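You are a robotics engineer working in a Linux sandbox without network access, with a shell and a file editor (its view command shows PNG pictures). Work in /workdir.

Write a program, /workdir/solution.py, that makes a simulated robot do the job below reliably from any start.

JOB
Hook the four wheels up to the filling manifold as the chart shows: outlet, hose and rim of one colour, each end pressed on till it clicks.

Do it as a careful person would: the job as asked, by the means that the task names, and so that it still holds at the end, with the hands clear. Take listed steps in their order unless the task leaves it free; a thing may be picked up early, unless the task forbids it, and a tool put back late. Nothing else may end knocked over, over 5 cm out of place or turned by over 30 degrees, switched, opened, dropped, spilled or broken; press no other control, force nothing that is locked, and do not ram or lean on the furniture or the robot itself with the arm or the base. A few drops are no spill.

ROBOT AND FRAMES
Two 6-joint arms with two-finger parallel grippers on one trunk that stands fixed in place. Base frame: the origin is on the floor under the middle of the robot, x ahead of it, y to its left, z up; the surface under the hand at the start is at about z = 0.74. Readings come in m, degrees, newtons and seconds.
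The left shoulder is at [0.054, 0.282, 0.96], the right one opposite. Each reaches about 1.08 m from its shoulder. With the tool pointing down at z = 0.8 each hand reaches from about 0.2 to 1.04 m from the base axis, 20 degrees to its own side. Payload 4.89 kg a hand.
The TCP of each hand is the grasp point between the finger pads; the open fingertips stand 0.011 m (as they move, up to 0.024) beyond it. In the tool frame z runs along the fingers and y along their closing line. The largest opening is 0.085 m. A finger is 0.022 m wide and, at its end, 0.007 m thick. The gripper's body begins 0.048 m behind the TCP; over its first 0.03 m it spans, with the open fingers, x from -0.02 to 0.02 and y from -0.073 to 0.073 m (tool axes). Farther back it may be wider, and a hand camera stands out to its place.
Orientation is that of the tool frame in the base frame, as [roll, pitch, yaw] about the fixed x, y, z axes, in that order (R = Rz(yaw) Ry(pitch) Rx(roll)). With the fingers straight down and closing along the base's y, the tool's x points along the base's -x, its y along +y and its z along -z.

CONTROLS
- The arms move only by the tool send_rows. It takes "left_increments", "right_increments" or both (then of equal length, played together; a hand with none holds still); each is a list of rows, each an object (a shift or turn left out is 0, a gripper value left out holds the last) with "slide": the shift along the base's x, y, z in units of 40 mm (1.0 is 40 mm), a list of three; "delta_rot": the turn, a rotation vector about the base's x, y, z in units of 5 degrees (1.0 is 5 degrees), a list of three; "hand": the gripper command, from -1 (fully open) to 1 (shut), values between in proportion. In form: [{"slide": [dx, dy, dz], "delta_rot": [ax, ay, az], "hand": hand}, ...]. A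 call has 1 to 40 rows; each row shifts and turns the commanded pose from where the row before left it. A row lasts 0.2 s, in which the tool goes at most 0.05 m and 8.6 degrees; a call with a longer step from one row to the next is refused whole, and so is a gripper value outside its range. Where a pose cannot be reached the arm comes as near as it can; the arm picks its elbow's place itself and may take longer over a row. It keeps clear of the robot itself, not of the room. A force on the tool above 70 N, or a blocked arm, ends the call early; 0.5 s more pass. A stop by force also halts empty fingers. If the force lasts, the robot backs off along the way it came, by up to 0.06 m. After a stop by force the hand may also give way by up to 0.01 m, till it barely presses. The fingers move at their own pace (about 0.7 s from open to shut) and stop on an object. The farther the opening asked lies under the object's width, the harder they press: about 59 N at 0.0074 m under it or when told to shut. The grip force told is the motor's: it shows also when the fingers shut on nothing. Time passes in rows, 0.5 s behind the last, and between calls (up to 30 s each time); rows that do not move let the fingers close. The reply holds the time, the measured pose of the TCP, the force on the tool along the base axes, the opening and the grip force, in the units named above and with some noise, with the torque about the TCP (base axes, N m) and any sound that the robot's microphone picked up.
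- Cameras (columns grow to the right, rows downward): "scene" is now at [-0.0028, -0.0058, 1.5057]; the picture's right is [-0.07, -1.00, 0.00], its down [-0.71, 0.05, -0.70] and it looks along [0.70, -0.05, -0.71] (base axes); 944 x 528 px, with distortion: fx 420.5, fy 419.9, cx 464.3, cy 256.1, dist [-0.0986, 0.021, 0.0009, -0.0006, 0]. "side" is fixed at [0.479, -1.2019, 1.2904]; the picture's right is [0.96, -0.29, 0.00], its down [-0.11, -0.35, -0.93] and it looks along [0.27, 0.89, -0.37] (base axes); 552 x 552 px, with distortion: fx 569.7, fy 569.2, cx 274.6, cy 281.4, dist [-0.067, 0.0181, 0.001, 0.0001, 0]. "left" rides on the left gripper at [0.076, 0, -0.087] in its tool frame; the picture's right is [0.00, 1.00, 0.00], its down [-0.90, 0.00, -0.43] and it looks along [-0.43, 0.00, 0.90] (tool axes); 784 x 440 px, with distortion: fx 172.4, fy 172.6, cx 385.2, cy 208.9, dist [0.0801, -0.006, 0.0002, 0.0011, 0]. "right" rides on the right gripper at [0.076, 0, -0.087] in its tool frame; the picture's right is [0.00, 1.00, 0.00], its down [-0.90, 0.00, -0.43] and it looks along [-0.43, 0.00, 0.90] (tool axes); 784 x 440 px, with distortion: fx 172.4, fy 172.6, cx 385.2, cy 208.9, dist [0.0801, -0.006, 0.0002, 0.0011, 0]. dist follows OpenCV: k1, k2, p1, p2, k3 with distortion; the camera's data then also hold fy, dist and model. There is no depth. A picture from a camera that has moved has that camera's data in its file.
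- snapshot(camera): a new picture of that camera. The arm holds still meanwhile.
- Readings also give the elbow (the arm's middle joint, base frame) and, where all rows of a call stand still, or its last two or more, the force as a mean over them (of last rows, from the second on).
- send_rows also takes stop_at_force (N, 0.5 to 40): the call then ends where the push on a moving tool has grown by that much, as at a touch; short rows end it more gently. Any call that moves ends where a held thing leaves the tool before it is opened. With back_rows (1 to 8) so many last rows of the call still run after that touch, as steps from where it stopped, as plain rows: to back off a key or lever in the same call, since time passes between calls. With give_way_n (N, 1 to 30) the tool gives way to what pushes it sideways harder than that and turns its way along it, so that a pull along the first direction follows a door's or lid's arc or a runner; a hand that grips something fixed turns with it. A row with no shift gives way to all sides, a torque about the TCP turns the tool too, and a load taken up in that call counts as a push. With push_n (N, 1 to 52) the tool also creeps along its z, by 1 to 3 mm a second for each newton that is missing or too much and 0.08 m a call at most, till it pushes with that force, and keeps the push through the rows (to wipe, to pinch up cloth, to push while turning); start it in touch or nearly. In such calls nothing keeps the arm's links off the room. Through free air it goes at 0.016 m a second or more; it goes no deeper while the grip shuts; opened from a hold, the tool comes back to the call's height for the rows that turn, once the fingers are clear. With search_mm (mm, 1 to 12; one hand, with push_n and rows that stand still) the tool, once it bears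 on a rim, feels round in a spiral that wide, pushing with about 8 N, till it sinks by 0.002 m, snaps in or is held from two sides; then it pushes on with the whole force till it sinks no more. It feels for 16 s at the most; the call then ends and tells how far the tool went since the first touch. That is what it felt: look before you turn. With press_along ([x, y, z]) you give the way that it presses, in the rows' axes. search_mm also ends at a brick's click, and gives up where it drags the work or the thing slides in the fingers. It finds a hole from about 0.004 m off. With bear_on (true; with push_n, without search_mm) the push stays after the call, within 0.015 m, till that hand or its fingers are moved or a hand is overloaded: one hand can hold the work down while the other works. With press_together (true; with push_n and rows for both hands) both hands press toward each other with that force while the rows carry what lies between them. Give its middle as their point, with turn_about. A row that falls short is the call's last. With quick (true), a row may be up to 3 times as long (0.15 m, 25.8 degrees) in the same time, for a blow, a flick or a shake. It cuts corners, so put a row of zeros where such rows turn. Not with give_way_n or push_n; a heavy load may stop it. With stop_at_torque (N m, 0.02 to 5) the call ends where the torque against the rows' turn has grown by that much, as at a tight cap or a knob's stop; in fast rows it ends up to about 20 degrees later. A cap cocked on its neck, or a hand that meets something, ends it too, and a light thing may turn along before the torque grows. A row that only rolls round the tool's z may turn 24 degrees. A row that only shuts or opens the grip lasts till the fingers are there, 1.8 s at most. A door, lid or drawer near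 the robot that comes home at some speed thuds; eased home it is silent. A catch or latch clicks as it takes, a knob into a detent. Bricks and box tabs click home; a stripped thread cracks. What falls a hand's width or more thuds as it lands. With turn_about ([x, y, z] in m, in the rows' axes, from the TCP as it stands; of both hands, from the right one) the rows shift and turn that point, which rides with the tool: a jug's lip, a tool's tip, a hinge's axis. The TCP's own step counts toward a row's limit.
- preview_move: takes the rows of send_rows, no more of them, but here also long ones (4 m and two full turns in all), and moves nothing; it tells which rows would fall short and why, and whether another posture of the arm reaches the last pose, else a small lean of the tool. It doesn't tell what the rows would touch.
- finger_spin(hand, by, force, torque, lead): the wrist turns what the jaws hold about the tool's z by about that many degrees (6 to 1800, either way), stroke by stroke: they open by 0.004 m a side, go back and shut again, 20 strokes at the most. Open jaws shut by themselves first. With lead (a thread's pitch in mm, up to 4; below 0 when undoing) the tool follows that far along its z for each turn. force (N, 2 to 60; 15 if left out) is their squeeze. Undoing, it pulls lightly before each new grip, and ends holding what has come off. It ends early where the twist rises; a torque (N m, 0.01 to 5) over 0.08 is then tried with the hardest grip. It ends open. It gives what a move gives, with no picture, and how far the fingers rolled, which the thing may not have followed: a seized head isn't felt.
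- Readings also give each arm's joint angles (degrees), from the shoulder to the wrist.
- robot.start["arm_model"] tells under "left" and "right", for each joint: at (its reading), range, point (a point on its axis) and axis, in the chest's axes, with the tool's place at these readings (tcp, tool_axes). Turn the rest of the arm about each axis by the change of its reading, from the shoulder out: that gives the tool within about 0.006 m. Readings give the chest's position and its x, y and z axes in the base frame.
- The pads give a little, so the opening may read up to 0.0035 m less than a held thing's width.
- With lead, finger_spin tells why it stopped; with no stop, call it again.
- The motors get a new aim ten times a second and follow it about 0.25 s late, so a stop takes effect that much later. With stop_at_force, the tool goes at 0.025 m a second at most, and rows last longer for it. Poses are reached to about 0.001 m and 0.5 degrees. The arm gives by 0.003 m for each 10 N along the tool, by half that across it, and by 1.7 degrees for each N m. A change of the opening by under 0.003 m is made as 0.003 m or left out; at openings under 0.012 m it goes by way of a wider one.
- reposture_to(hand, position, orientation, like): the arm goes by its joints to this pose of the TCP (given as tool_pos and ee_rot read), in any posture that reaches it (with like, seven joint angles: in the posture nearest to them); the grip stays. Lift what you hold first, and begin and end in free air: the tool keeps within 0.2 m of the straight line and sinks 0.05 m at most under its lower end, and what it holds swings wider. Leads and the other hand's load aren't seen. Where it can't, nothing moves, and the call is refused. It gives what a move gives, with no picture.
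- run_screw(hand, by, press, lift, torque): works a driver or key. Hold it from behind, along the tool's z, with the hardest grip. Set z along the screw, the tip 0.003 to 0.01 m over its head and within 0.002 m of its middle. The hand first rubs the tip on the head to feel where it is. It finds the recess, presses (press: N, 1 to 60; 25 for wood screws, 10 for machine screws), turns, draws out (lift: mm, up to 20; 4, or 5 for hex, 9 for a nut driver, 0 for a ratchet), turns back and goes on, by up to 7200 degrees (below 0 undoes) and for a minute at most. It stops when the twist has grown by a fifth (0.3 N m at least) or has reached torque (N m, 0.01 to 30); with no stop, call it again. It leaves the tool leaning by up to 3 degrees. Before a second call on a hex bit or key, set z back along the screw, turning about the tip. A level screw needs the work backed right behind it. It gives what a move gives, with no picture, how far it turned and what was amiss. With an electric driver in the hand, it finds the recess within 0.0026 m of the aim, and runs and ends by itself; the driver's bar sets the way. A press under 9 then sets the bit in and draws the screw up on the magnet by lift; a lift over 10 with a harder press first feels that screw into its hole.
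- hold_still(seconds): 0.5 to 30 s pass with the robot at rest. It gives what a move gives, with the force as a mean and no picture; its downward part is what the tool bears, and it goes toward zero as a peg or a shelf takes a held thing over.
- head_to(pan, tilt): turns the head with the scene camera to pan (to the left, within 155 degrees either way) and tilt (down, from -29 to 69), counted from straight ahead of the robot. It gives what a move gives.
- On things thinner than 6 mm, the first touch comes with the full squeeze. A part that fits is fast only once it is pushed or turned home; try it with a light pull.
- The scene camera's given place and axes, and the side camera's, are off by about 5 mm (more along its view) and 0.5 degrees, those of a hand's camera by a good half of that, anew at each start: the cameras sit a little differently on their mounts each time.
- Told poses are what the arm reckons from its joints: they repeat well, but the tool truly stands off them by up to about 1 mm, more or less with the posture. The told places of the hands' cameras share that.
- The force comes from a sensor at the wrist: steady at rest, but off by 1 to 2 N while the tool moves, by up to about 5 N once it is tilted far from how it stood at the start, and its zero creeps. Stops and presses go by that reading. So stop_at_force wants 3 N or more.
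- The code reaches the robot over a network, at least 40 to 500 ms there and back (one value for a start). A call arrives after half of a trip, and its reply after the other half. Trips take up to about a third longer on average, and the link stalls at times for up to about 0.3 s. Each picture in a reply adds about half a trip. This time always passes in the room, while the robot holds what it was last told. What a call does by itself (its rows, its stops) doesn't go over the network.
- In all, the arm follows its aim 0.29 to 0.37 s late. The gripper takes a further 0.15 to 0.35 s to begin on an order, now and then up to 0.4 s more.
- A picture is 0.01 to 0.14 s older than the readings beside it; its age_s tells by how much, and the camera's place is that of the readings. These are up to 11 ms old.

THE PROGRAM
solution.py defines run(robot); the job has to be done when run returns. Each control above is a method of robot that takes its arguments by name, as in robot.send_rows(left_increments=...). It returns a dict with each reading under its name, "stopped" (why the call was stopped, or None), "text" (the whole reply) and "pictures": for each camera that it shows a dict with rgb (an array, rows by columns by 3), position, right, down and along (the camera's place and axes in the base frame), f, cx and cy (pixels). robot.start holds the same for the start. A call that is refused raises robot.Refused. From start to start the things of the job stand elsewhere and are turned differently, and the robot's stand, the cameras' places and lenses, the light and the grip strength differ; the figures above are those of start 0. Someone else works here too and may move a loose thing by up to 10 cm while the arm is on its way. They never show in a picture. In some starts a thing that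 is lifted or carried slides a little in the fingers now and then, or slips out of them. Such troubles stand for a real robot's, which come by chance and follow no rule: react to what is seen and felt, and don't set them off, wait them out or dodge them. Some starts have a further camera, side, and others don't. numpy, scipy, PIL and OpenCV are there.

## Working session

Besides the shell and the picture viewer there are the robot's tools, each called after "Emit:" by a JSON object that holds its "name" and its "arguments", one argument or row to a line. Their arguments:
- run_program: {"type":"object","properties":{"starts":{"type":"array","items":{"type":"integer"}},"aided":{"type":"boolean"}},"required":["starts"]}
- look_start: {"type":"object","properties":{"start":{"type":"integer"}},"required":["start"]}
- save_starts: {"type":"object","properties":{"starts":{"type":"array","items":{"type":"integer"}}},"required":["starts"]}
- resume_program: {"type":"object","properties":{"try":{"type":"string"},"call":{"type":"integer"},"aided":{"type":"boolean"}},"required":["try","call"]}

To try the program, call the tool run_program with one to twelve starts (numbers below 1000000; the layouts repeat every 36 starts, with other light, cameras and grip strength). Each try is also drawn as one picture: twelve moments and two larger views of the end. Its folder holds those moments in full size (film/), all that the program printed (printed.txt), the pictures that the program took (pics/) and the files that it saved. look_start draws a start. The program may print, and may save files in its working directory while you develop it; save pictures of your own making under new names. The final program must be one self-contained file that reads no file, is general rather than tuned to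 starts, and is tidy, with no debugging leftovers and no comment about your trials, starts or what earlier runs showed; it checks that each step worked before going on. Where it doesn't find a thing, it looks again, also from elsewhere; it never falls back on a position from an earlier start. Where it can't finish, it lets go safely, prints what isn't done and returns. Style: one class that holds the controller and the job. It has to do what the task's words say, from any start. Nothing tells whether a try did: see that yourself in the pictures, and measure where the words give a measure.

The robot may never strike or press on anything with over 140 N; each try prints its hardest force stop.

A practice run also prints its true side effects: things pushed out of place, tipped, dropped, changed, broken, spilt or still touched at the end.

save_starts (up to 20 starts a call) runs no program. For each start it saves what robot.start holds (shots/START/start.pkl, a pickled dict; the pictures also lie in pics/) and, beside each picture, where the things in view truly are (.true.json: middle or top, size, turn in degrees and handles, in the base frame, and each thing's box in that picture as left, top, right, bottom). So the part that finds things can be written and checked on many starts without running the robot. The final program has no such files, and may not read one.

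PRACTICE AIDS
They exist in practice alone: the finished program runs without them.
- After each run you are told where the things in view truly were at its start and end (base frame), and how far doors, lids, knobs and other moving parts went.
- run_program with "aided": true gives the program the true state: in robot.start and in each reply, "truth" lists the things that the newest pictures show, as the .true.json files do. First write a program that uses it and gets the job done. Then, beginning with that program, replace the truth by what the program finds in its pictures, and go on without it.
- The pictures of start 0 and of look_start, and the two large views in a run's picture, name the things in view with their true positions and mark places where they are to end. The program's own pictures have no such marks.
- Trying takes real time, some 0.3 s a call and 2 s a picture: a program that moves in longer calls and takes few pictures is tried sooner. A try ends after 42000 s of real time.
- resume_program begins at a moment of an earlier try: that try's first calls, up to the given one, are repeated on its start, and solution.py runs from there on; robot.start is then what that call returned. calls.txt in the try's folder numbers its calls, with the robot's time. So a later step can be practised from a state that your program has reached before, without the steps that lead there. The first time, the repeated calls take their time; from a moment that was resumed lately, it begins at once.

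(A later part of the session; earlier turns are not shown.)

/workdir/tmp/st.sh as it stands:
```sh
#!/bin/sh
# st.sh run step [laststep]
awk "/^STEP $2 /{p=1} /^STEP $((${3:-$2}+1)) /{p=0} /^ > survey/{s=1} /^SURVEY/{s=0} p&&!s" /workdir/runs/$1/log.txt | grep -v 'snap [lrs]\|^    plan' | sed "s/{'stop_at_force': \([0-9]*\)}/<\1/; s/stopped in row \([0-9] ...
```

View /workdir/runs/029_start85/film.png

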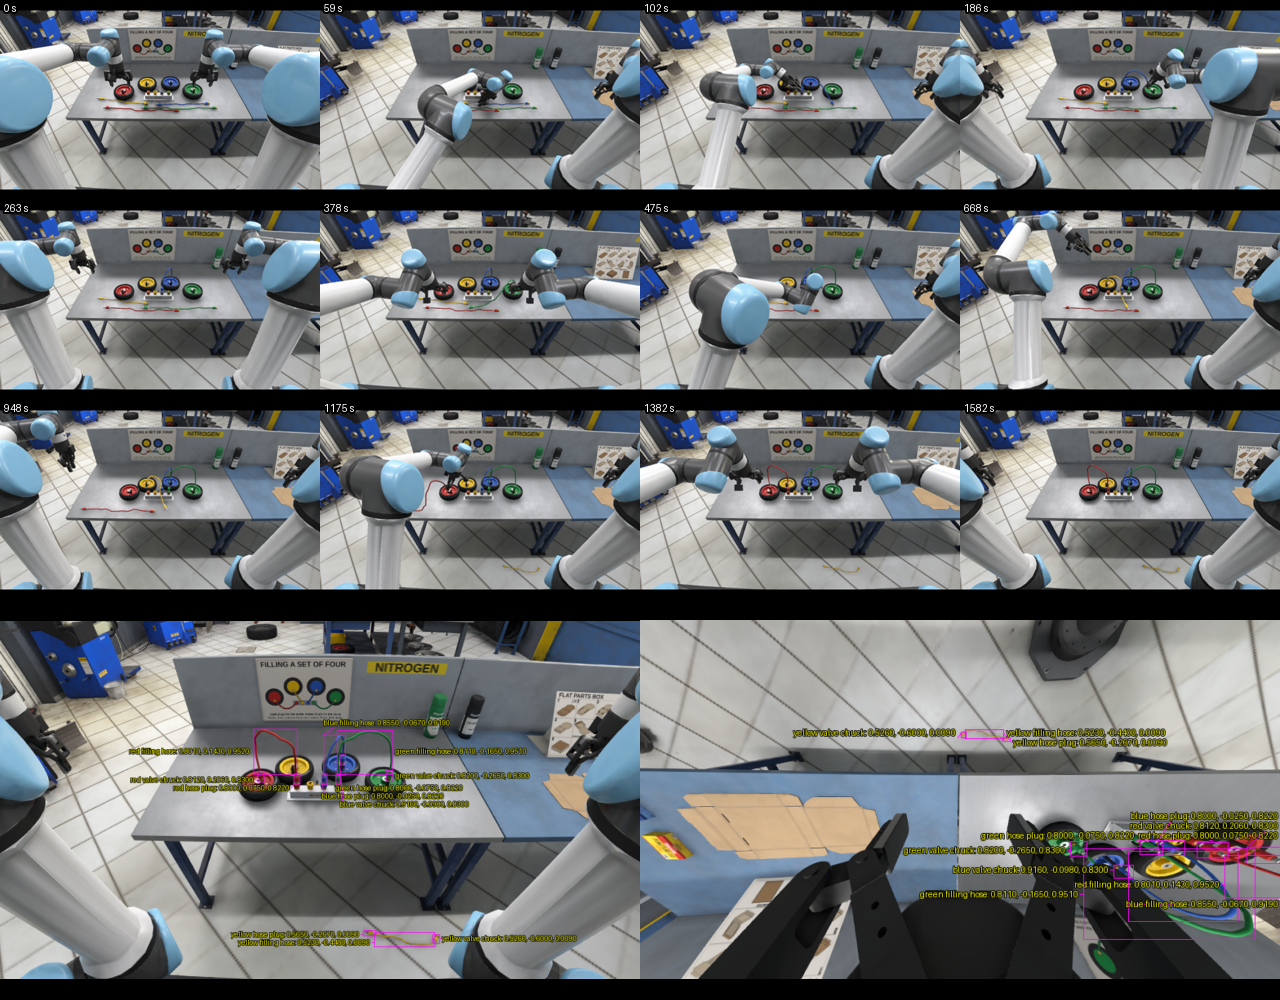

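```bash
cd /workdir && tmp/st.sh 029_start98 11 12 | grep -v '^    end [rgy]' | awk '!/^   #[0-9]* . t[0-9]* [3-7]  \[/'; tmp/st.sh 029_start103 10 | grep -v '^    end'
```

```text
STEP 11 right blue hose cost 14.7 | grasp c5.8 slant 45 open 0.036 az -101 at [ 0.75 -0.24  0.74] beyond 0.16 | hang False to [ 0.71 -0.47  0.78] az -89
 > lay_anew
 > take
   #380 r t1411 29  [0.7469, -0.2521, 1.1001] F [0.4, -0.4, -1.7] w 0.036  
   #381 r t1424 9 <6 [0.7465, -0.2524, 0.8215] F [0.1, 0.1, -0.9] w 0.036  
   #382 r t1426 2 <6 [0.7466, -0.2522, 0.7875] F [0.6, -0.1, -0.8] w 0.036  
   #383 r t1428 7 <7 [0.747, -0.2518, 0.7659] F [0.3, 0.1, -0.8] w 0.036  
   #384 r t1431 1  [0.7469, -0.2519, 0.7663] F [0.2, -0.1, -0.6] w 0.0056  
TAKE [-0.0098  0.      0.0224] [ 0.71 -0.    0.7 ] m0.00 0.0056
 > carry
   #385 r t1442 18 <5 [0.7499, -0.2373, 1.0057] F [-0.1, -0.8, -2.0] w 0.0056 stopped in row 15 (right hand): the force on the tool change 
   #387 r t1448 8 <5 [0.7503, -0.2363, 1.012] F [0.2, -0.5, -1.7] w 0.0056 STOP 5 
CARRY False
 > retrace
   #388 r t1457 10 <9 [0.7457, -0.2525, 0.7964] F [-1.2, 1.1, -0.1] w 0.0056  
   #389 r t1460 2 <4 [0.7474, -0.2524, 0.7687] F [-0.1, 0.4, -0.4] w 0.0056  
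   #390 r t1461 1  [0.7474, -0.2524, 0.7688] F [-0.3, 0.5, -0.5] w 0.0316  
RETRACED
LAID
 > withdraw
   #392 r t1476 10 <5 [0.7476, -0.2522, 1.0999] F [0.6, -0.5, -1.5] w 0.0316  
   #393 r t1482 22  [0.6807, -0.2211, 1.1001] F [-1.5, -1.4, 0.3] w 0.0316  
SURVEY True on gc gp rc rp yc yp {'red hose': 1, 'green plug': 1, 'yellow plug': 1, 'yellow hose': 1, 'blue hose': 1}
    end blue plug [ 0.6662 -0.0997  0.7492] [ 0.85  0.52 -0.  ] m0.19 centre [ 0.672 -0.096  0.749] None
    end blue chuck [ 0.7082 -0.3069  0.7492] [ 0.97  0.22 -0.  ] m0.25 centre [ 0.709 -0.307  0.749] None
STEP 12 right blue chuck cost 7.5 | grasp c2.8 slant 45 open 0.036 az -167 at [ 0.71 -0.31  0.75] | seat az 90 c0.0 | hang False land [ 0.71 -0.11]
 > put_on
 > take
   #407 r t1524 40  [0.6991, -0.3102, 1.1004] F [-2.8, -1.7, 0.7] w 0.0364  
   #408 r t1536 9 <6 [0.6985, -0.3088, 0.8212] F [-2.4, -1.6, 1.5] w 0.0364  
   #409 r t1538 2 <6 [0.6995, -0.3088, 0.7878] F [-1.3, -1.8, 2.2] w 0.0364  
NEAR [ 0.7077 -0.307   0.7492] [0.97 0.26 0.  ] m0.46 [-0.6 -0.1 -0. ]
   #411 r t1541 7 <7 [0.6993, -0.3086, 0.7676] F [-0.1, -1.7, 6.2] w 0.0364  
   #412 r t1544 1  [0.6991, -0.3086, 0.7664] F [-1.6, -1.7, 4.4] w 0.0196  
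TAKE [-0.0061  0.      0.0183] [ 0.71 -0.    0.71] m0.00 0.0196
 > carry
   #413 r t1549 11 <5 [0.7132, -0.3058, 0.8826] F [-1.1, -0.6, -0.7] w 0.0196  
   #414 r t1556 37 <5 [0.7711, -0.2342, 0.9081] F [-0.5, -1.3, -2.3] w 0.0196 stopped in row 30 (right hand): the force on the tool change 
   #416 r t1561 12 <5 [0.788, -0.2122, 0.9188] F [-1.1, -2.4, -3.1] w 0.0192  
CARRY True
 > line_up
   #417 r t1567 10 <7 [0.892, -0.2156, 0.9032] F [-1.0, -0.7, -2.3] w 0.0192  
   #419 r t1570 6 <7 [0.9417, -0.2142, 0.9039] F [-3.6, -0.5, -2.1] w 0.0196  
LINED [-0.0061  0.      0.0183] [ 0.71 -0.    0.71] m0.00 -> [0.0024 0.     0.0268] [ 0.71 -0.    0.71] m0.00 socket [ 0.916 -0.198  0.818]
    centre [ 0.9417 -0.1971  0.8821] None
 > press_on
   #422 r t1575 2 <5 [0.9162, -0.2153, 0.8649] F [0.0, 0.1, -0.8] w 0.0196  
   #424 r t1579 7 <8 [0.9158, -0.2154, 0.8619] F [1.2, 0.0, -0.1] w 0.0196 STOP 6 
   #425 r t1588 5 {'push_n': 10, 'search_mm': 5, 'press_along': [-0.0, -0.0, -1.0]} [0.9198, -0.219, 0.8517] F [0.6, -0.2, 0.2] w 0.0196 stopped in row 5 (right hand): it
   #431 r t1601 16 <5 [0.9208, -0.221, 0.8918] F [-0.1, -0.4, -2.1] w 0.0196  
PRESS False 
 > line_up
   #432 r t1604 5 <7 [0.8916, -0.2144, 0.9155] F [1.3, -0.2, -1.3] w 0.0196  
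   #434 r t1607 6 <7 [0.9403, -0.2162, 0.9147] F [-4.6, -0.4, -3.0] w 0.0196  
LINED [0.0024 0.     0.0268] [ 0.71 -0.    0.71] m0.00 -> [0.0011 0.     0.0255] [ 0.71 -0.    0.71] m0.00 socket [ 0.9162 -0.198   0.818 ]
    centre [ 0.9402 -0.199   0.8949] None
 > press_on
   #437 r t1612 2 <5 [0.9167, -0.2144, 0.8612] F [0.9, 0.2, -1.3] w 0.0196  
   #439 r t1616 7 <8 [0.9167, -0.2146, 0.8597] F [1.2, -0.2, -0.1] w 0.0196 STOP 5 
   #440 r t1625 5 {'push_n': 10, 'search_mm': 5, 'press_along': [-0.0, -0.0, -1.0]} [0.9194, -0.219, 0.8512] F [1.1, -0.1, -0.1] w 0.018 stopped in row 5 (right hand): it
PRESS True [('blue', 'chuck')]
 > leave
   #454 r t1650 1  [0.9204, -0.222, 0.8448] F [1.4, 0.0, -1.4] w 0.0313  
   #455 r t1655 6 <8 [0.9194, -0.2919, 0.9247] F [-2.2, 2.3, -3.8] w 0.0316  
DONE
 > withdraw
   #456 r t1664 7 <5 [0.9004, -0.2955, 1.1001] F [1.3, 0.3, -1.3] w 0.0316  
   #457 r t1670 29  [0.6798, -0.2193, 1.0998] F [-1.4, -0.7, 0.0] w 0.0316  
SURVEY True on gc gp rc rp yc yp {'red hose': 1, 'green plug': 1, 'yellow plug': 1, 'yellow hose': 1, 'blue hose': 1}
    end blue plug [ 0.7549 -0.2329  0.8024] [-0.71  0.7  -0.  ] m0.25 centre [ 0.75  -0.228  0.802] None
STEP 10 left red hose cost 10.2 | grasp c0.1 slant 90 open 0.036 az 83 at [0.86 0.09 0.95] beyond 0.30 | hang False to [0.77 0.1  0.88] az 66
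 > lay_anew
 > take
   #347 l t1111 30  [0.8337, 0.1022, 1.0188] F [-1.4, -0.4, -0.8] w 0.0355  
   #348 l t1113 2 <6 [0.8351, 0.1024, 1.0084] F [-1.9, -0.1, -0.3] w 0.0355  
   #349 l t1115 2 <6 [0.8464, 0.0908, 0.9787] F [-1.3, -0.4, -0.7] w 0.0355  
   #350 l t1117 7 <7 [0.8545, 0.0837, 0.9588] F [-1.9, 0.2, -0.9] w 0.0355  
   #351 l t1118 1  [0.8544, 0.0838, 0.9589] F [-1.8, 0.3, -0.7] w 0.0055  
TAKE [-0.0053  0.      0.0115] [1. 0. 0.] m0.00 0.0055
 > carry
   #352 l t1122 9 <5 [0.846, 0.1205, 0.9844] F [-0.1, -0.9, 0.1] w 0.0055  
   #353 l t1128 8 <5 [0.7706, 0.1033, 0.9187] F [0.1, -0.7, 0.0] w 0.0055  
CARRY True
   #354 l t1130 3 <4 [0.7697, 0.1027, 0.8784] F [0.0, -0.8, 1.3] w 0.0055  
   #355 l t1132 1  [0.7697, 0.1027, 0.8784] F [0.3, -0.2, 1.1] w 0.0317  
   #356 l t1134 6  [0.7697, 0.1026, 0.9182] F [-0.2, -1.1, -0.4] w 0.0317  
LAID
 > withdraw
   #357 l t1138 4 <5 [0.769, 0.1032, 0.9887] F [0.1, 0.8, -1.7] w 0.0312 STOP 3  
   #358 l t1142 4 <5 [0.7, 0.1029, 0.9596] F [1.4, 0.2, -0.2] w 0.0317  
   #359 l t1143 3 <5 [0.6998, 0.1034, 0.9762] F [-0.5, 0.3, -0.1] w 0.0317 STOP 1  
   #360 l t1147 4 <5 [0.6989, 0.1727, 0.9458] F [0.1, -1.1, 0.6] w 0.0317  
   #361 l t1151 4 <5 [0.6989, 0.1725, 1.0201] F [0.4, -0.2, -0.4] w 0.0317  
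   #362 l t1155 13  [0.6801, 0.2209, 1.0201] F [0.7, -0.2, 0.7] w 0.0317  
SURVEY True on bc bp rc yc yp {'yellow hose': 1, 'red hose': 3, 'blue hose': 1}
```

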